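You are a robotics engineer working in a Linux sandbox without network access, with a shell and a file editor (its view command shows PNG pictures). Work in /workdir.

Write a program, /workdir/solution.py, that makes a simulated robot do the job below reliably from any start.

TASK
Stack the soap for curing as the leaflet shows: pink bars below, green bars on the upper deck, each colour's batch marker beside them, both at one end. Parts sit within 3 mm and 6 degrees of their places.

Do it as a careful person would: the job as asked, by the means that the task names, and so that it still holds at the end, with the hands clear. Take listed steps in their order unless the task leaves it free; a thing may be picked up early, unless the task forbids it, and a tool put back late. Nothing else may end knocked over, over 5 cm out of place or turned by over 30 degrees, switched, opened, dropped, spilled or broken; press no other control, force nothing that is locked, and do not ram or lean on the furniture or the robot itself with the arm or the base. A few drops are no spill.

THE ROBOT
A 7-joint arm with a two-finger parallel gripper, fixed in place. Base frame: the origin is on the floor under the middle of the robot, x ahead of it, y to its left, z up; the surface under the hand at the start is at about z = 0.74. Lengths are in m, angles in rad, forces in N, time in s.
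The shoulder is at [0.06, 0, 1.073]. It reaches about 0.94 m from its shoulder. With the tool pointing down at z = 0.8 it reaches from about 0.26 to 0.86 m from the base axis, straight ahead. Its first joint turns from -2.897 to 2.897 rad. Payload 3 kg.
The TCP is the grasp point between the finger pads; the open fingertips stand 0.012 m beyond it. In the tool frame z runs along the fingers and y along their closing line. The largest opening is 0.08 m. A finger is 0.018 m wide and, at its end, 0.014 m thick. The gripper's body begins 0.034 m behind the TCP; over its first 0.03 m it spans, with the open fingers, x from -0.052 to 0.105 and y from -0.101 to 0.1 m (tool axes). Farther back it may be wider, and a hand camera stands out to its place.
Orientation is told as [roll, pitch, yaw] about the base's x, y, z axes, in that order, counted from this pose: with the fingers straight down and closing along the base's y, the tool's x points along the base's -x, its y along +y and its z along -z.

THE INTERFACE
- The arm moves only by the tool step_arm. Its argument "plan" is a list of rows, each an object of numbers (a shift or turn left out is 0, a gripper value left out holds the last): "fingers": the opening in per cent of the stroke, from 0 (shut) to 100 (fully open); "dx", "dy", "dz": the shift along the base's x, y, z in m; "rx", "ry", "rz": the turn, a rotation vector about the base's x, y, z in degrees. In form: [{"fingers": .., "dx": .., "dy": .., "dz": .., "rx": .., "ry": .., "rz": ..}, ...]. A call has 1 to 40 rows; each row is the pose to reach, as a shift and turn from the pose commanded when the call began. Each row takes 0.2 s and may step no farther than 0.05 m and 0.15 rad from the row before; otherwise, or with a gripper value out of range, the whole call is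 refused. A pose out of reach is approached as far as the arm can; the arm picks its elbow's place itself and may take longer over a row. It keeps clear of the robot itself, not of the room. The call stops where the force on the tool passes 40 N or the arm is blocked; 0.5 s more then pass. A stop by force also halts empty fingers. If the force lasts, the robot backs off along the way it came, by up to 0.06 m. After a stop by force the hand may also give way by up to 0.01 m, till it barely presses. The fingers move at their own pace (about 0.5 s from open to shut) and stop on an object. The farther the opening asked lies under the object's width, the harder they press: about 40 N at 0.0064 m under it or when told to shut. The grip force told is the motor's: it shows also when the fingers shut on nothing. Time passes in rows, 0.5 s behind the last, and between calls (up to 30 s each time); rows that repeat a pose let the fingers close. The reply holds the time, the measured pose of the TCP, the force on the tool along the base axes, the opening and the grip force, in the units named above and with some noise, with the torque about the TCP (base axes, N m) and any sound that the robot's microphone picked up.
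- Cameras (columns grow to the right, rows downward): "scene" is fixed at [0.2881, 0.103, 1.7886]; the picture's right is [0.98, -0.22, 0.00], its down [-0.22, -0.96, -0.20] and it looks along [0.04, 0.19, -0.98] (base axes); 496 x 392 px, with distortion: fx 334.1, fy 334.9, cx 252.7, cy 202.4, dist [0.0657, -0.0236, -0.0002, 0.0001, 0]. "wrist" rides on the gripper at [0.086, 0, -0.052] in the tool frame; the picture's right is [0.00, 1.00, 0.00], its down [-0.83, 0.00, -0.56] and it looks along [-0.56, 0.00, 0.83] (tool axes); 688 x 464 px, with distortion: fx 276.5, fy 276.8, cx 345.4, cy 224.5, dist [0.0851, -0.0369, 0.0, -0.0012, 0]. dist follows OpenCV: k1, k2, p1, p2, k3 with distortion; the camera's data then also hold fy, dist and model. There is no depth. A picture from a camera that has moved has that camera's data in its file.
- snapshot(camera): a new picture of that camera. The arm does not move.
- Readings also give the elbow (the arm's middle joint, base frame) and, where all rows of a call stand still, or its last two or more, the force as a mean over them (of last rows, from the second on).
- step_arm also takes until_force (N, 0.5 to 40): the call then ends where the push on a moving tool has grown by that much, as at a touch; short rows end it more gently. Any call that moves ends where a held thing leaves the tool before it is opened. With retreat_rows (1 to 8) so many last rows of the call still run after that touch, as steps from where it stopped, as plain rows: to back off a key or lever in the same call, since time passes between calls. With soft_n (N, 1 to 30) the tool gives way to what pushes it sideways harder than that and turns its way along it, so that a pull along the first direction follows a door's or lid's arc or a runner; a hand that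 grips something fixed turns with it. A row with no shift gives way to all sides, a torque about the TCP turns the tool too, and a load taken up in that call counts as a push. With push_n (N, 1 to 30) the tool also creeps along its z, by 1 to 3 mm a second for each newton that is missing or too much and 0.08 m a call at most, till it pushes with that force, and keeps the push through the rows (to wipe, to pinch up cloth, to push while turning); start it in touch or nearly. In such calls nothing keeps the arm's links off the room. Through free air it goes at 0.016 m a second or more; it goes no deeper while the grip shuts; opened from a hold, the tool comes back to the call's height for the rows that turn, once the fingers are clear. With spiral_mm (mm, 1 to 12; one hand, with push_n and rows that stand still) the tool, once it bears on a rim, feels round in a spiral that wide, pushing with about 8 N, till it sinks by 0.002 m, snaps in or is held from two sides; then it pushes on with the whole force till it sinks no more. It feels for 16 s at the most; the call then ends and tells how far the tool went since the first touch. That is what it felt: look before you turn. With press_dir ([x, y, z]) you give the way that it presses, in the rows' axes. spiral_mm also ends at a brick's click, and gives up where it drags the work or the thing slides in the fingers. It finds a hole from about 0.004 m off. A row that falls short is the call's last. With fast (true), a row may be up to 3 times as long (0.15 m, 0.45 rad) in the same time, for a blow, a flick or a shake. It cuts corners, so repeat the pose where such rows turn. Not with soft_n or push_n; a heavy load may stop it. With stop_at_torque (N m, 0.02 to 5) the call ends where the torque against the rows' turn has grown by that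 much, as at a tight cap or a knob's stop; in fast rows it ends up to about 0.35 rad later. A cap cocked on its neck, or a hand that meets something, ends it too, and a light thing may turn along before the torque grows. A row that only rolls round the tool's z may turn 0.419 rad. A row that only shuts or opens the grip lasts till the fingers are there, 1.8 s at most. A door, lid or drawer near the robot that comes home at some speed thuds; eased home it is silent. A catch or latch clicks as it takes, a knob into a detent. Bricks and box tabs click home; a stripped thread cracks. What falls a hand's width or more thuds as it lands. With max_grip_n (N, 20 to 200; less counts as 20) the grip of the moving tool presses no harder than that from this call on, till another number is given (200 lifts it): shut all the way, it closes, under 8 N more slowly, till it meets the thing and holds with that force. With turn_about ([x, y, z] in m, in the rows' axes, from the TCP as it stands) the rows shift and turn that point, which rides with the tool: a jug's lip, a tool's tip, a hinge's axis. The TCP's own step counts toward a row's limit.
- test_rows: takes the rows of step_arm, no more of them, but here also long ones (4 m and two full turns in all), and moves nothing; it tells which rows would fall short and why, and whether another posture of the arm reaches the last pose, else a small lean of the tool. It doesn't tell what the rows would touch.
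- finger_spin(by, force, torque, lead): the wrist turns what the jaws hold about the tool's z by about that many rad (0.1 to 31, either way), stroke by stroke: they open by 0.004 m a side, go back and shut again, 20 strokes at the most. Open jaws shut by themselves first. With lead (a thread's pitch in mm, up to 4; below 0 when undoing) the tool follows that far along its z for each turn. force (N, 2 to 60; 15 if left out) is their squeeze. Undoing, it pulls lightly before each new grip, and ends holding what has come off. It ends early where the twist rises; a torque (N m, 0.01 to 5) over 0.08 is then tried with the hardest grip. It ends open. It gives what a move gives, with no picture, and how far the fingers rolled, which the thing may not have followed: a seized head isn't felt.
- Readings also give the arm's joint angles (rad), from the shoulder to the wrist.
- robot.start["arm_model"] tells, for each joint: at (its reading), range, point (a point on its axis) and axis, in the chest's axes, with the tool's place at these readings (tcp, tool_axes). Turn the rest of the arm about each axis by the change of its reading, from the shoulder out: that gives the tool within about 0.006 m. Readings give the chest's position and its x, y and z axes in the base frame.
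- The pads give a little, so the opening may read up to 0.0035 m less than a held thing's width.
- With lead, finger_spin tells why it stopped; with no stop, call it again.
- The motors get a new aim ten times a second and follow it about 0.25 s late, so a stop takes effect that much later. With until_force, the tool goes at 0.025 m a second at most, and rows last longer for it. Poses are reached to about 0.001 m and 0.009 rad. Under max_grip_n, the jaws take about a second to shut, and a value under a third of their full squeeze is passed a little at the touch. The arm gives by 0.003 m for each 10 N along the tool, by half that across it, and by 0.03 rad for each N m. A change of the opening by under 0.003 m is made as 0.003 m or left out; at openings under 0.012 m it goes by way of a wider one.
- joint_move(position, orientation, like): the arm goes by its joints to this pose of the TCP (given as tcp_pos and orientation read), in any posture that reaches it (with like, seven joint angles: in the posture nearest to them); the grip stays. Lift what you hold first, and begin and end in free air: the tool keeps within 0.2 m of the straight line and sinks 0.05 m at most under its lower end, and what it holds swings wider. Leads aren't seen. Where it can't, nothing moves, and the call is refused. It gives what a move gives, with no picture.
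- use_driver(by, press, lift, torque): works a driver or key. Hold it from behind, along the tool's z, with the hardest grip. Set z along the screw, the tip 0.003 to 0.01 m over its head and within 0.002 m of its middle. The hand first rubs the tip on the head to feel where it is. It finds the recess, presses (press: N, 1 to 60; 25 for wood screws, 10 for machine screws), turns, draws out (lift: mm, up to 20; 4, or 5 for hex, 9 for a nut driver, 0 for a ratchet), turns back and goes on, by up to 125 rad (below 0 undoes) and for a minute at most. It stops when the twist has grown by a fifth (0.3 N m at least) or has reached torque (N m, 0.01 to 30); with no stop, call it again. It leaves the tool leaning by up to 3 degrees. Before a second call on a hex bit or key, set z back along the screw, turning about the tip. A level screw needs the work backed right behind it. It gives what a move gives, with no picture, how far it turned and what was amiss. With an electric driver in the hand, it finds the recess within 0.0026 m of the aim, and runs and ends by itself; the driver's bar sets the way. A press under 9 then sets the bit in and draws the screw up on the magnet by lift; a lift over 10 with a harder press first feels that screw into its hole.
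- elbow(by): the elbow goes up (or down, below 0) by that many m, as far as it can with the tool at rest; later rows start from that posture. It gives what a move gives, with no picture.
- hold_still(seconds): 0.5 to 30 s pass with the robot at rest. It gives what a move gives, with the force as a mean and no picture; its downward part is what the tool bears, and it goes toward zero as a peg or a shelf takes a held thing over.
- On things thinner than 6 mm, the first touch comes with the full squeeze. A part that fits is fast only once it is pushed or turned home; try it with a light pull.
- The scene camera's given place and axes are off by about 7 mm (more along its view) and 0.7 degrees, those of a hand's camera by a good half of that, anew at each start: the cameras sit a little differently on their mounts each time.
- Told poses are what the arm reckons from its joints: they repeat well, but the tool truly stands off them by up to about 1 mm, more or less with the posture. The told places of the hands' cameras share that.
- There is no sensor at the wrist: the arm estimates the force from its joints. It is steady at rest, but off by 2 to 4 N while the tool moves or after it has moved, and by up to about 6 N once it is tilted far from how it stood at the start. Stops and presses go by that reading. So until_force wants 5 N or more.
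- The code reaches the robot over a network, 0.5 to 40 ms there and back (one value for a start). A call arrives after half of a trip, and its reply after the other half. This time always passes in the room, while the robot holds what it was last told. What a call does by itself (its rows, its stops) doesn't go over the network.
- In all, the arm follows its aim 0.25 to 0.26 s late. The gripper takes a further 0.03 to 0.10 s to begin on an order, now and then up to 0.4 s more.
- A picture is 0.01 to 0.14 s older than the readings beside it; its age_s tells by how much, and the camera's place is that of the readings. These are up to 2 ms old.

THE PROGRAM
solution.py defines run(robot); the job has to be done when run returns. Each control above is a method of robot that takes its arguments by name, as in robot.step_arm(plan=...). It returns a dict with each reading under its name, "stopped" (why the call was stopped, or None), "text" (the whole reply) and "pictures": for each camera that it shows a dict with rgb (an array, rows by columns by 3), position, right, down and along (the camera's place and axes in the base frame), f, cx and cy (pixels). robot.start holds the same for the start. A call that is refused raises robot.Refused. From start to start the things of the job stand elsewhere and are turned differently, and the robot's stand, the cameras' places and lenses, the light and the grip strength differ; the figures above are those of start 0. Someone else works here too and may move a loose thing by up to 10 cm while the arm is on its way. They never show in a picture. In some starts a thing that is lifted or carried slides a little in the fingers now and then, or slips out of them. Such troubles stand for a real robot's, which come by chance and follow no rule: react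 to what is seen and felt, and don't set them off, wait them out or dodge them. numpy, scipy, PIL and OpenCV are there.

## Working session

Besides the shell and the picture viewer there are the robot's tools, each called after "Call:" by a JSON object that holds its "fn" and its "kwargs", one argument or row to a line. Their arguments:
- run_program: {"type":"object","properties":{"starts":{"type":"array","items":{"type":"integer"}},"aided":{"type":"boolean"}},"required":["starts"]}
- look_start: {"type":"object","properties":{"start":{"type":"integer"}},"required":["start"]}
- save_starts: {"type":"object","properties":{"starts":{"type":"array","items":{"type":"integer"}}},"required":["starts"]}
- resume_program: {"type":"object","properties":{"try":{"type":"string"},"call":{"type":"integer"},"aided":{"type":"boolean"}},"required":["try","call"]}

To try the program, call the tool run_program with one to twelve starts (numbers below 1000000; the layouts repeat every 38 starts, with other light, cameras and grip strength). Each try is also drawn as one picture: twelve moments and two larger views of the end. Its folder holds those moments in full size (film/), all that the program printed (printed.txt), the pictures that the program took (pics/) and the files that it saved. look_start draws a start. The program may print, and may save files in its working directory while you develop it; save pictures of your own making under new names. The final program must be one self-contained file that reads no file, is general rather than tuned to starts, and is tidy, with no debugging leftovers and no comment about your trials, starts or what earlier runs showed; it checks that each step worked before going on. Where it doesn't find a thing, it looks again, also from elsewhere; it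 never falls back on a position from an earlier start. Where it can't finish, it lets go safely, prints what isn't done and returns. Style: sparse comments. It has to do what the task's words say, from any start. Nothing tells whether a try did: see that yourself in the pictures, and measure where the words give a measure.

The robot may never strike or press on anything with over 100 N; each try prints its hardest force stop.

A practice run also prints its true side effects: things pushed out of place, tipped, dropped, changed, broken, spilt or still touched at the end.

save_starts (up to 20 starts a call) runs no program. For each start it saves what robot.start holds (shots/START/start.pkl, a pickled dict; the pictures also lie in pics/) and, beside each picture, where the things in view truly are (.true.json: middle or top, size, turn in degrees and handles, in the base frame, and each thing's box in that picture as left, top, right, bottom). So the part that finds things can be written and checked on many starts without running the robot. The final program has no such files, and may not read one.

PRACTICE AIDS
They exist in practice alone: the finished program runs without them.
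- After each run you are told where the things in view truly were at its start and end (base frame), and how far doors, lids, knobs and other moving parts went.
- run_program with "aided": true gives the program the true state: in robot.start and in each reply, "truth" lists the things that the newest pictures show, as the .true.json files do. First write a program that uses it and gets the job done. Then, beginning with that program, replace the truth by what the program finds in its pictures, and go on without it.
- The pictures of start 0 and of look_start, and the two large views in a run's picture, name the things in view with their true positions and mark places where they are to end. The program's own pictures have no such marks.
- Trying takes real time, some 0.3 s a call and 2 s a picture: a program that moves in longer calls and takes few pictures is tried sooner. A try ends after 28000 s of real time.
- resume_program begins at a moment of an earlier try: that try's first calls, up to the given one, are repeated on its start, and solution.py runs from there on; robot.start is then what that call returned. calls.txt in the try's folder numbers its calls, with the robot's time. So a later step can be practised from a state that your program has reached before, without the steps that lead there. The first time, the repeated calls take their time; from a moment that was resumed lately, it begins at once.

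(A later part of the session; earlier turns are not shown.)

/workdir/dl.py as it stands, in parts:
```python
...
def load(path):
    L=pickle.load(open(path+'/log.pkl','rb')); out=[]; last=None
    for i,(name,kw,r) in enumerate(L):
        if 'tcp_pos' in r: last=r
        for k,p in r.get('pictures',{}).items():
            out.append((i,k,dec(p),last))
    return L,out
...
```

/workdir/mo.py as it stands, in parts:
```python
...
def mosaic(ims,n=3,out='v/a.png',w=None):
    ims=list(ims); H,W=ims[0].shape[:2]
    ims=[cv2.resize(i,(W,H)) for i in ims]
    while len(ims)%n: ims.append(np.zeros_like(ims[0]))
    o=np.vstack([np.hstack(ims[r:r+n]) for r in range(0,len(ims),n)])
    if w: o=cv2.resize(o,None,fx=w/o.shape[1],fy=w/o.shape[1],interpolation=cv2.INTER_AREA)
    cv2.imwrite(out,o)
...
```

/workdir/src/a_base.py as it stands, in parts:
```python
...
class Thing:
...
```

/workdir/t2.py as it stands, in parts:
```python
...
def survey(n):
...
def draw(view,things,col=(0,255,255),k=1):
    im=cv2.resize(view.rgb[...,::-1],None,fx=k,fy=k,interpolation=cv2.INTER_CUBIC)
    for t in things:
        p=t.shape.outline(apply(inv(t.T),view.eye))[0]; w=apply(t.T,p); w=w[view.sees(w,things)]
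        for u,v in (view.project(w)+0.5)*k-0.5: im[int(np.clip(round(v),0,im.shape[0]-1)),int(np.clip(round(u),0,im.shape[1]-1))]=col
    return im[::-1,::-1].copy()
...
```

```bash
cd /workdir; cat src/c_arm.py src/d_plan.py
```

```text
# ---------------------------------------------------------------- the arm

def read_pose(reply):
    T = shift(*reply["tcp_pos"])
    T[:3, :3] = Rotation.from_euler("xyz", reply["orientation"]).as_matrix()
    return T @ DOWN


class Kinematics:
    def __init__(self, start):
        model = start["arm_model"]
        chest = np.array(start["chest position"])
        self.at, self.range = np.array(model["at"]), np.array(model["range"])
        self.points = np.array(model["point"]) + chest
        self.axes = np.array(model["axis"]) / norm(model["axis"])[:, None]
        self.shoulder = self.points[0]
        self.tool = read_pose(start)
        wrist = apply(inv(self.tool), self.points[5])
        self.wrist_back, self.wrist_aside = -wrist[2], norm(wrist[:2])
        self.length = norm(self.points[3] - self.shoulder) + norm(self.points[5] - self.points[3])

    def slack(self, tools):
        """By how much the arm would be short of straight at each tool pose."""
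        to = tools[..., :3, 3] - self.wrist_back * tools[..., :3, 2] - self.shoulder
        along = (to * tools[..., :3, 2]).sum(-1)
        return self.length - np.hypot(along, np.sqrt((to ** 2).sum(-1) - along ** 2) - self.wrist_aside)

    def forward(self, q):
        R, t, points, axes = np.eye(3), np.zeros(3), [], []
        for point, axis, angle in zip(self.points, self.axes, q - self.at):
            points.append(R @ point + t)
            axes.append(R @ axis)
            R = R @ cv2.Rodrigues(axis * angle)[0]
            t = points[-1] - R @ point
        T = shift(*t)
        T[:3, :3] = R
        return T @ self.tool, np.array(points), np.array(axes)

    def split(self, T):
        """The tool's yaw, unwrapped to suit the last joint's range, and its lean in the yawed frame."""
        R = T @ DOWN
        w = Rotation.from_matrix(R[:3, :3]).as_quat()
        yaw = 2 * np.arctan2(w[2], w[3])
        middle = self.bearing(T) - self.range[6].mean()
        return middle + wrap(yaw - middle), rotvec(turn(z=-yaw) @ R)

    def bearing(self, T):
        return np.arctan2(T[1, 3] - self.shoulder[1], T[0, 3] - self.shoulder[0])

    def solve(self, T):
        """Joint places of an elbow-up posture for a tool pose, or None where it is out of comfortable reach."""
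        if self.slack(T) < 0.001:
            return None
        bearing = self.bearing(T)
        q = np.array([bearing, 0.3, 0, 1.9, 0, 0.9, bearing - self.split(T)[0]])
        low = np.maximum(self.range[:, 0] + 0.12, (-9, -9, -1.0, 0.55, -2.2, -9, -9))
        high = np.minimum(self.range[:, 1] - (0.12, 0.12, 0.12, 0.04, 0.12, 0.2, 0.12), (9, 9, 1.0, 9, 2.2, 9, 9))
        ease = np.array([1, 1, 0.5, 1, 0.6, 1, 1])
        for _ in range(30):
            now, points, axes = self.forward(q)
            error = np.r_[T[:3, 3] - now[:3, 3], 0.3 * cv2.Rodrigues(T[:3, :3] @ now[:3, :3].T)[0][:, 0]]
            if norm(error) < 7e-4:
                return points
            J, weights = np.c_[np.cross(axes, now[:3, 3] - points), 0.3 * axes].T, ease
            for _ in range(2):
                move = weights * J.T.dot(np.linalg.solve(J * weights @ J.T + 1e-4 * np.eye(6), error))
                weights = ease * ~((q <= low) & (move < 0) | (q >= high) & (move > 0))
            q = np.clip(q + move / max(1, abs(move).max() / 0.5), low, high)
        return None

    def between(self, A, B, stride=0.045, angle=0.13, least=1):
        """Poses from A (left out) to B, turning the way that the last joint allows."""
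        (yaw_a, lean_a), (yaw_b, lean_b) = self.split(A), self.split(B)
        sweep = np.hypot(yaw_b - yaw_a, norm(lean_b - lean_a))
        n = max(least, int(np.ceil(max(norm(B[:3, 3] - A[:3, 3]) / stride, sweep / angle))))
        return [shift(*(A[:3, 3] + k * (B[:3, 3] - A[:3, 3]))) @ turn(z=yaw_a + k * (yaw_b - yaw_a))
                @ turn(*(lean_a + k * (lean_b - lean_a))) @ DOWN for k in np.arange(1, n + 1) / n]


class Arm:
    def __init__(self, robot):
        self.robot = robot
        self.kinematics = Kinematics(robot.start)
        self.reply = robot.start
        self.aim = self.T

    @property
    def T(self):
        return read_pose(self.reply)

    @property
    def width(self):
        return self.reply["width"]

    def follow(self, poses, opening=None, **options):
        """Runs through the poses, one to a row. Returns why the arm stopped early, or None."""
        for k in range(0, len(poses), 20):
            part, rows = poses[k:k + 20], []
            for T in part:
                values = np.r_[T[:3, 3] - self.aim[:3, 3], rotvec(T @ inv(self.aim)) / DEG]
                rows.append(dict(zip(("dx", "dy", "dz", "rx", "ry", "rz"), map(float, values))))
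                if opening is not None:
                    rows[-1]["fingers"] = float(np.clip(opening / 0.0008, 0, 100))
            self.reply = self.robot.step_arm(plan=rows, **options)
            # The commanded pose isn't told: it is tracked from the rows and pulled toward the readings.
            error = inv(part[-1]) @ self.T
            if self.reply["stopped"] or norm(error[:3, 3]) > 0.002 or norm(rotvec(error)) > 0.02:
                self.aim = self.T
            else:
                self.aim = part[-1] @ step(0.25 * np.r_[error[:3, 3], rotvec(error)])
            if self.reply["stopped"]:
                return self.reply["stopped"]
        return None

    def move(self, *goals, stride=0.045, rest=0, **options):
        poses = [self.aim]
        for goal in goals:
            poses += self.kinematics.between(poses[-1], goal, stride)
        return self.follow(poses[1:] + poses[-1:] * rest, **options)

    def grip(self, opening):
        aim = self.aim
        self.follow([aim], opening)
        self.aim = aim


# ---------------------------------------------------------------- clearance, grasps and routes

AMPLE, TIGHT = 0.025, 0.004
CORNERS = np.array(list(itertools.product((0, 1), repeat=3)))


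def box_gaps(points, boxes):
    near = points[((points > boxes[..., 0].min(0) - AMPLE) & (points < boxes[..., 1].max(0) + AMPLE)).all(1)]
    outside = np.maximum(np.maximum(boxes[:, None, :, 0] - near, near - boxes[:, None, :, 1]), 0)
    return np.sqrt((outside ** 2).sum(-1).min(1, initial=AMPLE ** 2))


# The tool's pose in the thing's frame and the room that the thing takes between the fingers, before and after they shut.
Grasp = namedtuple("Grasp", "before span after width cost")
Plan = namedtuple("Plan", "cost thing grasp goal")


def grasps(kind):
    """All ways of holding a kind of thing. A standing marker may be met askew: the shutting fingers straighten it."""
    sides, all_round, square, ways = (90, -90), range(-180, 180, 15), [(0, 0)], []
    if kind == "bar":
        spots = [(y, z) for y in (0, -0.012, 0.012, -0.024, 0.024, -0.035, 0.035) for z in (0.057, 0.007)]
        spots += [(y, z) for y in (-0.036, 0.036) for z in (0.020, 0.032, 0.044)]
        ways += [(shift(0, y, z), sides, all_round, square, 0.026, 0) for y, z in spots]
        ways += [(shift(x, y, 0.033) @ turn(y=90 * DEG), sides, all_round, square, 0.066, 0.5)
                 for x in (-0.005, 0.005) for y in (0, -0.02, 0.02, -0.032, 0.032)]
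    elif kind == "marker":
        leaning = [0] + [s * a for s in (-1, 1) for a in (10, 20, 25, 30, 35, 40, 45)]
        lying = [s * a for s in (-1, 1) for a in (40, 45, 50, 55, 60, 65, 70, 75, 95)]
        for y in (0, -0.011, 0.011, -0.019, 0.019):
            twists = (0, -15, 15, -30, 30, -42, 42) if abs(y) < 0.015 else (0, -15, 15)
            ways.append((shift(0, y, 0.043), sides, leaning, list(itertools.product(twists, (0, -16, 16))), 0.012, 0.2 + 40 * abs(y)))
        for x, z in itertools.product((0, -0.008, 0.008), (0.040, 0.046)):
            askew = list(itertools.product((0, -8, 8), (0, -10, 10)))
            ways.append((shift(x, 0, z), (0, 180), leaning, askew, 0.044, 80 * abs(x) + 60 * (z - 0.040)))
        for x, z in itertools.product((-0.006, 0.006, -0.009, 0.009), (0.040, 0.046)):
            ways.append((shift(x, 0, z), (0, 180), lying, square, 0.044, 80 * abs(x) + 60 * (z - 0.040)))
    elif kind == "post":
        ways += [(turn(z=a * DEG) @ shift(x, 0, 0.095), (0,), range(-90, 91, 15), square, 0.018, 100 * abs(x))
                 for x in (0, -0.0065, 0.0065) for a in range(0, 360, 30)]
    else:
        ways += [(shift(0, y, -0.0042), sides, (0,), square, 0.017, 100 * abs(y)) for y in (0, -0.005, 0.005)]
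    found = []
    for T, yaws, pitches, askew, width, cost in ways:
        for yaw, pitch in itertools.product(yaws, pitches):
            across, down = T @ turn(z=yaw * DEG), DOWN @ turn(y=pitch * DEG)
            if box_gaps(apply(inv(across @ down), SHAPES[kind].cloud[::3]), hand_boxes(width)[10:]).min() > 0.006:
                for twist, roll in askew:
                    before = across @ turn(z=twist * DEG) @ turn(x=roll * DEG) @ down
                    span = 2 * abs(apply(inv(before), SHAPES[kind].solids[0].corners)[:, 1]).max() if twist or roll else width
                    found.append(Grasp(before, span, across @ down, width, cost + (0.5 + abs(twist) / 20) * bool(twist) + 2 * bool(roll)))
    return found


GRASPS = {kind: grasps(kind) for kind in ("bar", "marker", "post", "deck")}


class Space:
    """The free room among things, above the table and before the wall behind it."""

    def __init__(self, things, table, kinematics, barred=()):
        self.clouds = [t.cloud for t in things]
        self.bounds = np.array([(c.min(0), c.max(0)) for c in self.clouds]).reshape(-1, 2, 3)
        self.table, self.kinematics, self.barred = table, kinematics, barred
        self.rated = {}

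    def near(self, points, reach):
        low, high = points.min(0) - reach, points.max(0) + reach
        met = ((self.bounds[:, 0] < high) & (self.bounds[:, 1] > low)).all(1)
        cloud = np.vstack([c for c, m in zip(self.clouds, met) if m] + [np.zeros(3)])
        return cloud[cloud[:, 2] > low[2]]

    def gaps(self, T, boxes, floor=TABLE):
        corners = apply(T, boxes[:, np.arange(3), CORNERS])
        lowest = corners[..., 2].min(1)
        to_wall = self.table.half[1] + 0.015 - apply(inv(self.table.T), corners)[..., 1].max(1)
        return np.min([box_gaps(apply(inv(T), self.near(corners.reshape(-1, 3), AMPLE)), boxes), lowest - floor, to_wall], 0)

    def reaches(self, T):
        """Whether the arm can take this pose with its forearm and wrist clear."""
        joints = self.kinematics.solve(T)
        if joints is None or any(d < 0.02 and a < 0.15 for d, a in (apart(T, B) for B in self.barred)):
            return False
        balls = [(p, 0.085) for p in np.linspace(joints[3], joints[5], 6)] + [(joints[6], 0.07)]
        return all(p[2] - r > TABLE and (norm(self.near(p[None], r) - p) > r).all() for p, r in balls)

    def room(self, T, width, thing):
        """The room left when coming straight down to a tool pose round a thing, and the opening that leaves most."""
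        body, own, room = hand_boxes(0)[10:], thing.cloud[::2], AMPLE
        poses = [shift(z=rise) @ T for rise in (0, 0.015, 0.035, 0.06)]
        for P in poses:
            room = min(room, self.gaps(P, body).min())
            if room < TIGHT:
                return room, None
        room = min(room, *(box_gaps(apply(inv(P), own), body).min() + 0.003 for P in poses[:3]))
        options = [(min(extra / 2, *(self.gaps(P, hand_boxes(width + extra)[:10]).min() for P in poses[:3])) + 0.003, width + extra)
                   for extra in (min(0.016, 0.08 - width), 0.010, 0.0045)]
        return min(room, max(options)[0]), max(options)[1]

    def rate(self, T, width, thing):
        """The cost of the narrowness round a tool pose, inf where the hand can't go there, and the opening to use."""
        key = (np.round(T, 4) + 0).tobytes(), width
        if key not in self.rated:
            room, opening = self.room(T, width, thing)
            fine = room >= TIGHT and self.reaches(T) and self.reaches(shift(z=0.08) @ T)
            self.rated[key] = (max(0, 0.010 - room) / 0.004) ** 2 if fine else np.inf, opening
        return self.rated[key]

    def strain(self, tools, middles):
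        """What leaning, stretching, turning the camera away from the robot and holding off the middle cost."""
        lean = np.arccos(np.clip(-tools[..., 2, 2], -1, 1))
        slack = self.kinematics.slack(tools)
        out = tools[..., :2, 3] - self.kinematics.shoulder[:2]
        side = tools[..., :2, 1]
        turned = np.arctan2(-(out * side).sum(-1), out[..., 0] * side[..., 1] - out[..., 1] * side[..., 0])
        cost = (lean / 0.55) ** 2 + ramp(slack, 0.012, 0) + (turned / 3) ** 2 + (norm(tools[..., :2, 3] - middles[..., :2]) / 0.04) ** 2
        return np.where((lean < 76 * DEG) & (abs(tools[..., 2, 1]) < 0.6) & (slack > 0.001), cost, np.inf)

    def plan(self, thing, goals, limit=np.inf, holding=None):
        """The cheapest plan for bringing a thing to one of the goal poses (`goal` is its index), or None."""
        ways = [holding] if holding else [g for g in GRASPS[thing.kind] if thing.upright or g.span == g.width]
        first = np.array([g.cost for g in ways])
        if not holding:
            first = first + self.strain(thing.T @ np.array([g.before for g in ways]), thing.centre)
        goals, best = np.array(goals), None
        middles = (goals @ np.append(thing.shape.centre, 1))[:, :3]
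        for i in np.argsort(first):
            grasp = ways[i]
            if not first[i] < limit:
                break
            costs = first[i] + self.strain(goals @ grasp.after, middles)
            if costs.min() < limit and not holding:
                costs += self.rate(thing.T @ grasp.before, grasp.span, thing)[0]
            for k in np.argsort(costs):
                if not costs[k] < limit:
                    break
                cost = costs[k] + self.rate(goals[k] @ grasp.after, grasp.width, thing.at(goals[k]))[0]
                if cost < limit:
                    limit, best = cost - 0.05, Plan(cost, thing, grasp, k)
        return best

    def route(self, A, B, opening, load=None):
        """Rows from A up, across and down to B, for the hand and a load (its shape and its pose in the hand), or None."""
        boxes, between = hand_boxes(opening), self.kinematics.between

        def gap(T, floor=TABLE):
            hand = self.gaps(T, boxes, floor).min()
            return min(hand, self.gaps(T @ load[1], np.c_[load[0].low, load[0].high][None], floor).min()) if load else hand

        def in_front(T):
            return shift(*(-max(0, (inv(self.table.T) @ T)[1, 3] + 0.03) * self.table.T[:3, 1])) @ T

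        halfway = between(A, B, 9, 9, 2)[0]
        centred = shift(*(apply(self.table.T, (0, -0.08, 0)) - halfway[:3, 3])) @ halfway
        for easing, height in itertools.product((9, 0.1), np.arange(max(A[2, 3], B[2, 3]), 1.25, 0.025)):
            ends = [at_height(T, height) for T in (A, B)]
            gaps = np.array([gap(T, TABLE + 0.065) for T in ends])
            if gaps.min() < (0.018 if easing > 1 else 0.003) or not all(self.reaches(T) for T in ends):
                continue
            if not all(gap(T) > 0.0005 for P, Q in zip((A, B), ends) for T in between(P, Q, 0.02)):
                continue

            def clear(T):
                return gap(T, TABLE + 0.065) > min(0.018, *(gaps - 0.002 + easing * norm(np.array(ends)[:, :3, 3] - T[:3, 3])))

            for vias in ([], [in_front(A), in_front(B)], [in_front(A), centred, in_front(B)]):
                stops = ends[:1] + [at_height(T, height) for T in vias] + ends[1:]
                across = [T for P, Q in zip(stops, stops[1:]) for T in between(P, Q, 0.022, 0.1)]
                if all(clear(T) for T in across) and all(self.reaches(T) for T in across[::2]):
                    stops = [A] + stops + [B]
                    legs = [between(P, Q) for P, Q in zip(stops, stops[1:]) if max(apart(P, Q)) > 2e-4]
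                    return [T for leg in legs for T in leg + leg[-1:]]
        return None
```

```bash
cd /workdir; cat src/t_survey.py src/dev.py; cat dl.py t2.py t3.py t7.py t8.py mo.py
```

```text
def run(robot):
    arm = Arm(robot); pics = robot.start["pictures"]
    casts = {k: colour_cast(p) for k, p in pics.items()}
    views = [View(pics["scene"], casts["scene"]), View(pics["wrist"], casts["wrist"], tool=arm.T, opening=arm.width)]
    mount = inv(arm.T) @ views[1].told
    centre = table_centre(views)
    def pose(eye, yaw, pitch):
        R = turn(z=yaw) @ turn(y=pitch) @ DOWN
        return shift(*(np.array(eye) - apply(R, mount[:3, 3]))) @ R
    def snap(): return View(robot.snapshot(camera="wrist")["pictures"]["wrist"], casts["wrist"], tool=arm.T, opening=arm.width)
    away = centre - arm.kinematics.shoulder; away[2] = 0; away /= norm(away)
    up = arm.T.copy(); up[2, 3] = 1.13
    arm.move(up, pose(centre - 0.2 * away + (0, 0, 0.5), np.arctan2(away[1], away[0]), 12 * DEG), rest=1)
    views = [snap()]
    base, deck = find_racks(views[0], centre, away)
    F = base.T @ shift(z=-BASE_HEIGHT)
    for x, y, z, yaw, pitch in [(-0.17, -0.27, 0.34, 0, 12), (-0.36, -0.19, 0.34, -20, 12), (-0.30, -0.02, 0.34, 0, 10), (-0.16, -0.10, 0.27, -75, 5),
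                                (0.16, -0.10, 0.27, 85, 5), (0.30, -0.02, 0.34, 0, 10), (0.36, -0.19, 0.34, 20, 12), (0.17, -0.27, 0.34, 0, 12)]:
        T = pose(apply(F, (x, y, z)), heading(F) + (90 + yaw) * DEG, pitch * DEG)
        if arm.kinematics.solve(T) is None: print('unreachable', x, y); continue
        arm.move(T, rest=1); views.append(snap())
    fix = calibrate(views, [base, deck])
    print(None if fix is None else np.round(np.r_[fix[:3, 3], rotvec(fix)], 4))
    for r in base, deck: print(r, np.round(r.centre, 4), heading(r.T) / DEG)


# ---- development wrapper
import pickle as _pk, time as _tm
class _Rec:
    def __init__(s, robot):
        s._r = robot; s.start = robot.start; s.Refused = robot.Refused; s.log = [('start', {}, s._slim(robot.start))]
    def _slim(s, r):
        r = dict(r); r['pictures'] = {k: {a: (cv2.imencode('.png', b)[1] if a == 'rgb' else b) for a, b in p.items()} for k, p in r.get('pictures', {}).items()}
        return r
    def __getattr__(s, name):
        def call(**kw):
            r = getattr(s._r, name)(**kw); s.log.append((name, kw, s._slim(r)))
            if r.get('stopped') and 'as much as was asked' not in r['stopped']: print('   [%d] STOP' % (len(s.log) - 1), r['stopped'])
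            for k in r:
                if 'sound' in k or 'hear' in k: print('   [%d]' % (len(s.log) - 1), k, r[k])
            return r
        return call
_run = run
def run(robot):
    global _REC
    _REC = rec = _Rec(robot)
    try: _run(rec)
    finally: _pk.dump(rec.log, open('log.pkl', 'wb'))
# dev helpers: load logs
import pickle, cv2, numpy as np, json, glob, os
def dec(p):
    p=dict(p); 
    if p['rgb'].ndim<3 or p['rgb'].shape[-1]!=3: p['rgb']=cv2.imdecode(p['rgb'],1)
    return p
def load(path):
    L=pickle.load(open(path+'/log.pkl','rb')); out=[]; last=None
    for i,(name,kw,r) in enumerate(L):
        if 'tcp_pos' in r: last=r
        for k,p in r.get('pictures',{}).items():
            out.append((i,k,dec(p),last))
    return L,out
def truth(n):
    out={}
    for f in sorted(glob.glob(f'shots/{n}/pics/*.true.json')):
        for t in json.load(open(f))['things']: out[tuple(t['centre'])]=t
    return list(out.values())
def code(*names):
    g={}
    for n in names: exec(compile(open(f'/workdir/src/{n}.py').read(),f'src/{n}.py','exec'),g)
    return g
import sys,time
from dl import *
globals().update(code('a_base','b_find','b_fit','b_detect','c_arm'))
def survey(n):
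    f=f'/tmp/sv{n}.pkl'
    L,P=load(f'runs/007_start{n}')
    cast=colour_cast(P[1][2]) if P[1][1]=='wrist' else colour_cast(P[0][2])
    views=[View(p,cast,tool=read_pose(l),opening=l['width']) for i,k,p,l in P[2:]]
    if os.path.exists(f): fix,Tb,Td=pickle.load(open(f,'rb')); base,deck=Thing('base','wood',Tb),Thing('deck','wood',Td)
    else:
        sc=[View(p,colour_cast(p)) for i,k,p,l in P[:2] if k=='scene']
        centre=table_centre(sc); away=centre-(0.06,0,0); away[2]=0; away/=norm(away)
        base,deck=find_racks(views[0],centre,away); fix=calibrate(views,[base,deck]); pickle.dump((fix,base.T,deck.T),open(f,'wb'))
    for v in views: v.T=v.told@fix
    return views,base,deck
def draw(view,things,col=(0,255,255),k=1):
    im=cv2.resize(view.rgb[...,::-1],None,fx=k,fy=k,interpolation=cv2.INTER_CUBIC)
    for t in things:
        p=t.shape.outline(apply(inv(t.T),view.eye))[0]; w=apply(t.T,p); w=w[view.sees(w,things)]
        for u,v in (view.project(w)+0.5)*k-0.5: im[int(np.clip(round(v),0,im.shape[0]-1)),int(np.clip(round(u),0,im.shape[1]-1))]=col
    return im[::-1,::-1].copy()
if __name__=='__main__':
  for n in map(int,sys.argv[1:]):
    views,base,deck=survey(n); tr=truth(n)
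    centre=apply(base.T,(0,0,0))
    known=[base,deck]
    for kind,colour,cnt in (('post','brown',6),('bar','pink',8),('bar','green',8),('marker','pink',3),('marker','green',3),('holder','wood',4)):
        t0=time.time(); c=candidates(views,kind,colour,RESTS[kind][0],centre,0.5,known,cnt); t1=time.time()
        print(kind,colour,'%.1fs'%(t1-t0))
        for t in c:
            o=[k for k in known+c if k is not t]
            c0=t.centre
            s=fit(t,views,o,ON_TABLE); f=filling(t,views,o)
            d=min(tr,key=lambda q:norm(q['centre'][:2]-t.centre[:2]))
            print('  ',np.round(t.centre,4),'%6.1f'%(heading(t.T)/DEG),'mv %.1f sup %.2f fill %.2f n %.1f'%(1000*norm(t.centre-c0),s,*f),'|',d['name'],np.round(1000*(t.centre-d['centre'])[:2],1),round((heading(t.T)/DEG+90-d['yaw']+90)%180-90,1))
            if s>0.5: known.append(t)
        print('   %.1fs'%(time.time()-t1))
from t2 import *
from mo import mosaic
import t2
W=[('post','brown')]*4+[('bar','pink')]*6+[('bar','green')]*6+[('marker','pink'),('marker','green')]+[('holder','wood')]*2
ims=[]
if sys.argv[1]=='d': search.__globals__['DEBUG']=True; sys.argv.pop(1)
for n in map(int,sys.argv[1:]):
    views,base,deck=survey(n); tr=truth(n); t0=time.time()
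    lf=find_leaflet(views,base)
    known=[base,deck,lf]
    f=search(views,W,known,apply(base.T,(0,0,0)),0.5)
    e=[]
    for t in f:
        d=min(tr,key=lambda q:norm(q['centre'][:2]-t.centre[:2]))
        if t.kind in d['name'] and (t.colour in d['name'] or t.kind=='post') and norm(d['centre'][:2]-t.centre[:2])<0.02: e.append((1000*norm((t.centre-d['centre'])[:2]),0 if t.kind=='post' else abs((heading(t.T)/DEG+90-d['yaw']+90)%180-90)))
    print(n,len(f),'%.1fs'%(time.time()-t0),len(e),'of',len(tr)-2,np.round(np.max(e,0),1),{k:(lambda a:(len(a),float(round(min(a+[9]),2))))([t.q for t in f if t.kind==k]) for k in RESTS})
    ims.append(draw(views[0],known+f))
    pickle.dump([(t.kind,t.colour,t.T) for t in known+f],open(f'/tmp/world{n}.pkl','wb'))
mosaic(ims,min(3,len(ims)))
import sys,time
from dl import *
globals().update(code('a_base','b_find','b_fit','b_detect','c_arm','d_plan'))
import t2
t0=time.time(); GR={k:grasps(k) for k in ('bar','marker','post','deck')}; print({k:len(v) for k,v in GR.items()},time.time()-t0)
for n in map(int,sys.argv[1:]):
    views,_,_=t2.survey(n); L,P=load(f'runs/007_start{n}'); kin=Kinematics(L[0][2])
    W=[Thing(*w) for w in pickle.load(open(f'/tmp/world{n}.pkl','rb'))]; base,deck,lf=W[:3]
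    table=Table(views,lf); print('start',n,'table',np.round(table.half*2,3),np.round((inv(table.T)@lf.T)[:2,3],3))
    two=lambda T:[T,T@turn(z=np.pi)]
    def level(rack,col): return [('marker',col,rack,two(shift(HOLE_X,0,-PEG)))]+[('bar',col,rack,two(shift(x,0,-SLOT_DEPTH))) for x in SLOTS[::-1]]
    places=level(base,'pink')+[('post','brown',base,[shift(x*HOLE_X,y*HOLE_Y,-PEG)@turn(z=a*DEG) for a in range(0,360,30)]) for y in (1,-1) for x in (-1,1)]+[('deck','wood',base,two(shift(z=0.113)))]+level(deck,'green')
    out=[]; t0=time.time(); A=read_pose(L[-2][2]); rows=0
    for kind,col,rack,poses in places:
        best=None
        for t in W:
            if (t.kind,t.colour)==(kind,col) and t.place is None:
                sp=Space([w for w in W if w is not t],table,kin); goals=[rack.T@p for p in poses]
                p=sp.plans(t,goals,GR[kind],best[0][0]-0.05 if best else np.inf)
                if p: best=p,t,goals,sp
        if not best: out.append(f'{kind}:NONE'); continue
        (c,G,w,k),t,goals,sp=best
        ln=lambda T:round(np.degrees(np.arccos(min(1,-T[2,2]))))
        B=at_height(t.T@G,max((t.T@G)[2,3]+0.05,0.835))
        r1=Space(W,table,kin).route(A,B,w+0.016); C=shift(z=0.033)@goals[k]@G
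        r2=sp.route(shift(z=0.03)@t.T@G,C,w,(t.shape,inv(G))); A=shift(z=0.03)@C
        out.append(f'{kind[0]}{c:.1f}'+(f'/{ln(t.T@G)},{ln(goals[k]@G)}' if ln(t.T@G)+ln(goals[k]@G)>2 else '')+(f'w{w*1000:.0f}' if kind=='marker' else '')+('' if r1 else '!1')+('' if r2 else '!2')); rows+=len(r1 or [])+len(r2 or [])
        t.T=goals[k]; t.place=1
    print('  ',*out,'%.0fs'%(time.time()-t0),rows)
import sys,time
from dl import *
globals().update(code('a_base','b_find','b_fit','b_detect','c_arm','d_plan'))
from mo import mosaic
def topview(W,F,kin=None,hands=(),k=750):
    im=np.full((600,660,3),255,'u1')
    px=lambda p:(apply(inv(F),p)[...,:2]*(k,-k)+(330,260)).astype(int)
    for t in W:
        col=dict(pink=(180,130,255),green=(80,200,80),wood=(90,170,220),brown=(20,50,130),white=(150,150,150))[t.colour]
        for s in t.shape.solids: cv2.fillConvexPoly(im,cv2.convexHull(px(apply(t.T,s.corners))),col)
    if kin is not None:
        c=px(kin.shoulder)
        for r in .3,.8,.9: cv2.circle(im,tuple(map(int,c)),int(r*k),(0,0,0),1)
    for T,o in hands:
        for b in hand_boxes(o): cv2.polylines(im,[cv2.convexHull(px(apply(T,b[np.arange(3),CORNERS])))],True,(255,0,0),1)
    return im
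if __name__=='__main__':
    ims=[]
    for n in map(int,sys.argv[1:]):
        L,P=load(f'runs/007_start{n}'); kin=Kinematics(L[0][2])
        W=[Thing(*w) for w in pickle.load(open(f'/tmp/world{n}.pkl','rb'))]
        im=topview(sorted(W,key=lambda t:t.centre[2]),W[2].T@shift(y=-0.07),kin); cv2.putText(im,str(n),(5,25),0,0.8,(0,0,0),2); ims.append(im)
        print(n,[(str(t),round(norm(t.centre[:2]-kin.shoulder[:2]),3),round((heading(t.T)-kin.bearing(t.T))/DEG%180)) for t in W if t.kind=='marker'])
    mosaic(ims,3)
import sys,pickle,cv2,numpy as np
def mosaic(ims,n=3,out='v/a.png',w=None):
    ims=list(ims); H,W=ims[0].shape[:2]
    ims=[cv2.resize(i,(W,H)) for i in ims]
    while len(ims)%n: ims.append(np.zeros_like(ims[0]))
    o=np.vstack([np.hstack(ims[r:r+n]) for r in range(0,len(ims),n)])
    if w: o=cv2.resize(o,None,fx=w/o.shape[1],fy=w/o.shape[1],interpolation=cv2.INTER_AREA)
    cv2.imwrite(out,o)
if __name__=='__main__':
    L=pickle.load(open(sys.argv[1],'rb'))
    ims=[]
    for i in map(int,sys.argv[2].split(',')):
        k,p=list(L[i]['pictures'].items())[0]
        im=p['rgb'][::-1,::-1,::-1].copy() if k=='wrist' else p['rgb'][...,::-1].copy()
        cv2.putText(im,str(i),(5,25),0,0.8,(0,255,255),2); ims.append(im)
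    mosaic(ims,int(sys.argv[3]) if len(sys.argv)>3 else 3)
```

View /workdir/start0/pics/000_scene.png

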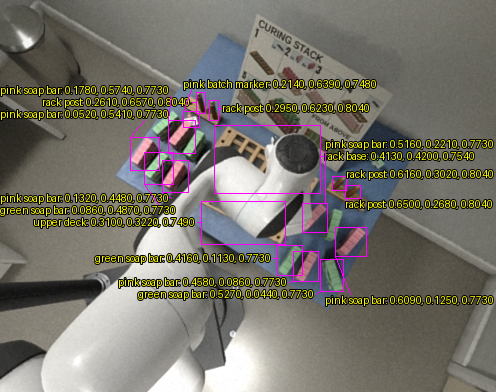

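```bash
cd /workdir; ls /tmp/world*.pkl; ls runs; python t8.py 0 2 3 5 6 7 9 10 13 14 17 18; python -c "
import cv2
im=cv2.imread('v/a.png'); print(im.shape); cv2.imwrite('v/b.png',cv2.resize(im,None,fx=0.7,fy=0.7,interpolation=cv2.INTER_AREA))"
```

```text
/tmp/world0.pkl
/tmp/world10.pkl
/tmp/world13.pkl
/tmp/world14.pkl
/tmp/world17.pkl
/tmp/world18.pkl
/tmp/world2.pkl
/tmp/world3.pkl
/tmp/world5.pkl
/tmp/world6.pkl
/tmp/world7.pkl
/tmp/world9.pkl
002_start4
003_start4
004_start4
005_start4
006_start4
007_start0
007_start10
007_start13
007_start14
007_start17
007_start18
007_start2
007_start3
007_start5
007_start6
007_start7
007_start9
008_start6
0 [('green marker', np.float64(0.787), 173), ('pink marker', np.float64(0.657), 14)]
2 [('green marker', np.float64(0.778), 95), ('pink marker', np.float64(0.776), 157)]
3 [('green marker', np.float64(0.883), 112), ('pink marker', np.float64(0.861), 138)]
5 [('pink marker', np.float64(0.778), 130), ('green marker', np.float64(0.742), 2)]
6 [('pink marker', np.float64(0.878), 112), ('green marker', np.float64(0.785), 174)]
7 [('pink marker', np.float64(0.824), 134), ('green marker', np.float64(0.742), 77)]
9 [('green marker', np.float64(0.891), 104), ('pink marker', np.float64(0.773), 35)]
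10 [('pink marker', np.float64(0.885), 102), ('green marker', np.float64(0.861), 5)]
13 [('green marker', np.float64(0.753), 38), ('pink marker', np.float64(0.656), 120)]
14 [('green marker', np.float64(0.747), 98), ('pink marker', np.float64(0.775), 97)]
17 [('pink marker', np.float64(0.705), 20), ('green marker', np.float64(0.787), 24)]
18 [('pink marker', np.float64(0.598), 177), ('green marker', np.float64(0.776), 1)]
(2400, 1980, 3)
```

View /workdir/v/b.png

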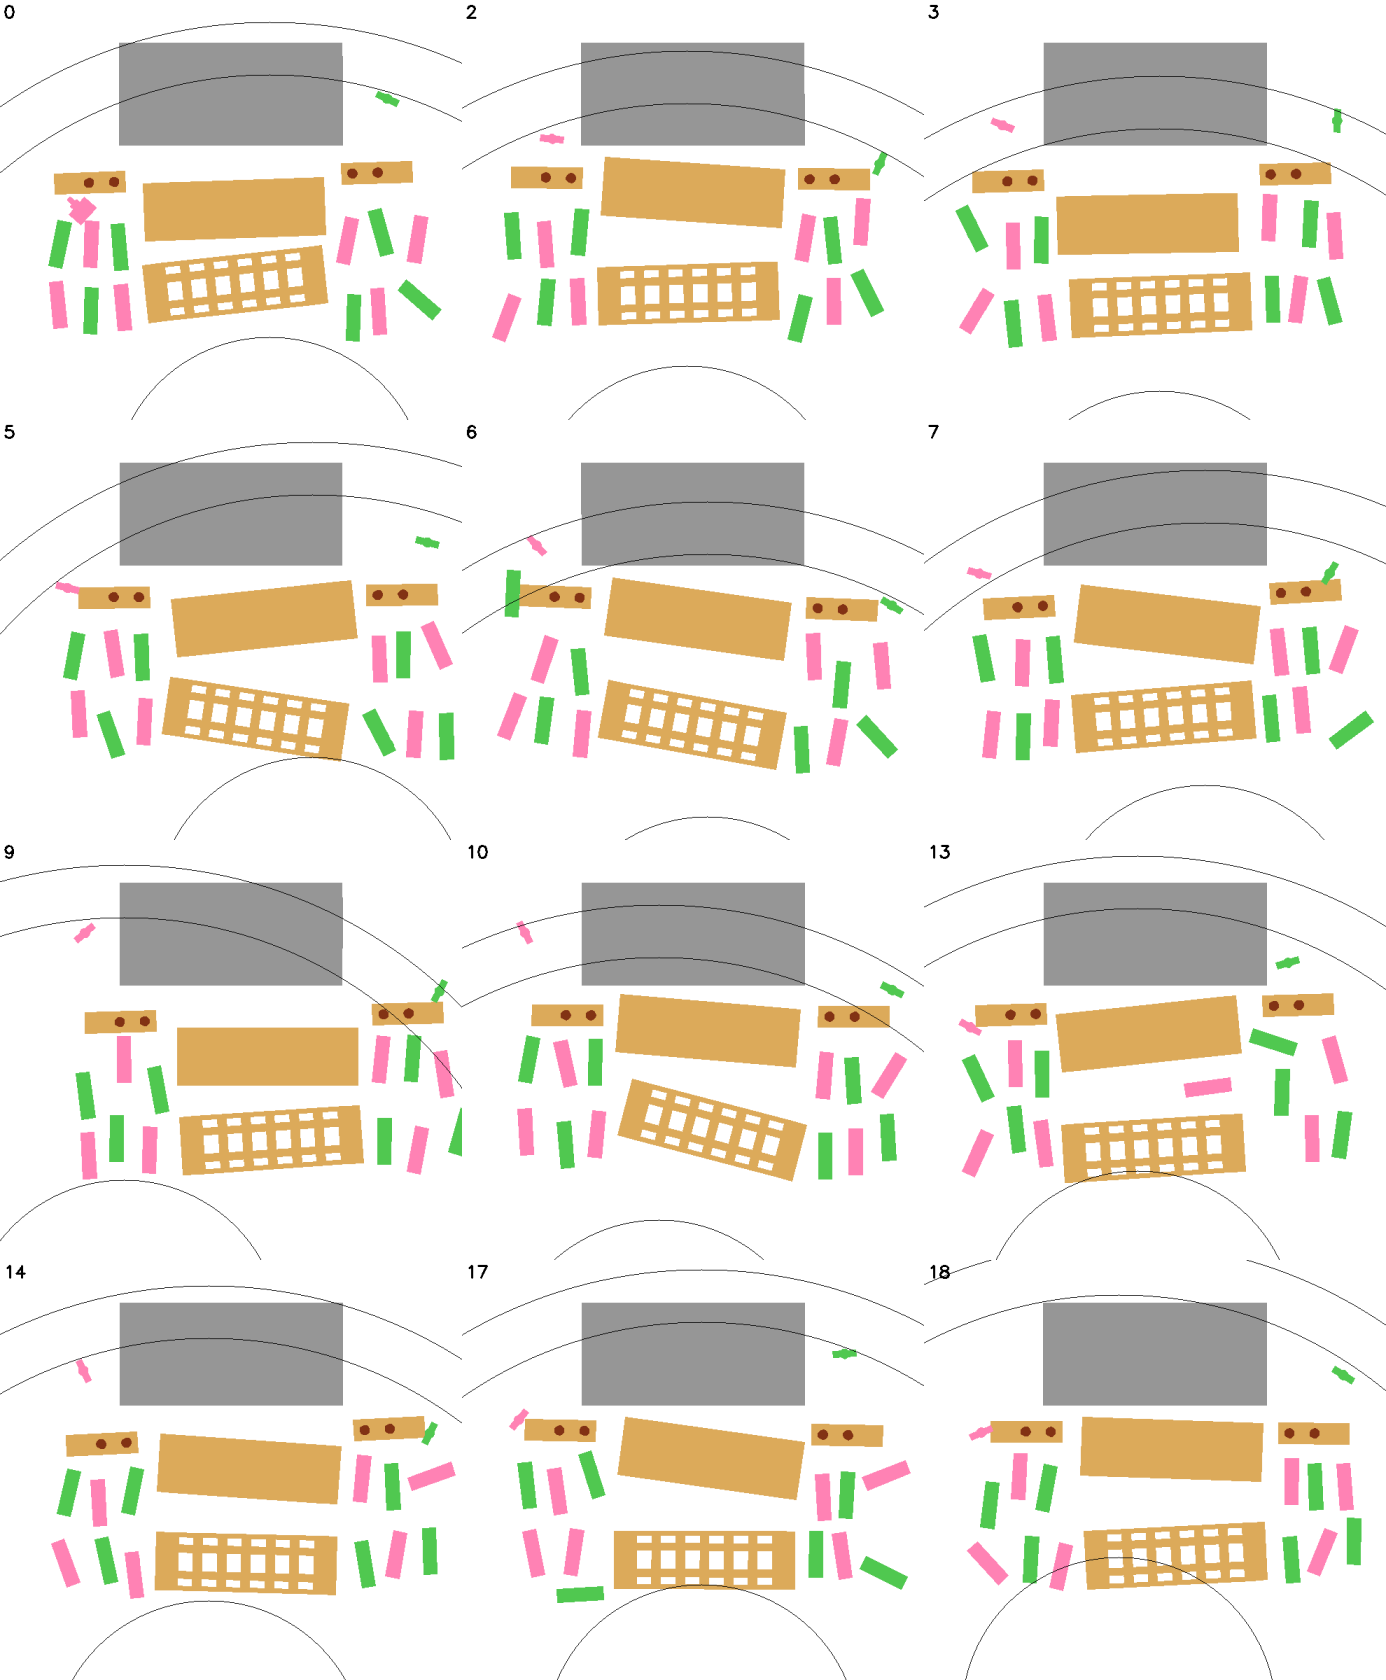

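```bash
cd /workdir; cat > t11.py <<'E'
from t2 import *
from mo import mosaic
ims=[]
for n,k in ((6,3),(6,2),(7,6),(9,6)):
    views,base,deck=survey(n); W=[Thing(*w) for w in pickle.load(open(f'/tmp/world{n}.pkl','rb'))]
    ims.append(draw(views[min(k,len(views)-1)],W))
mosaic(ims,2)
E
python t11.py
```

```text
(no output)
```

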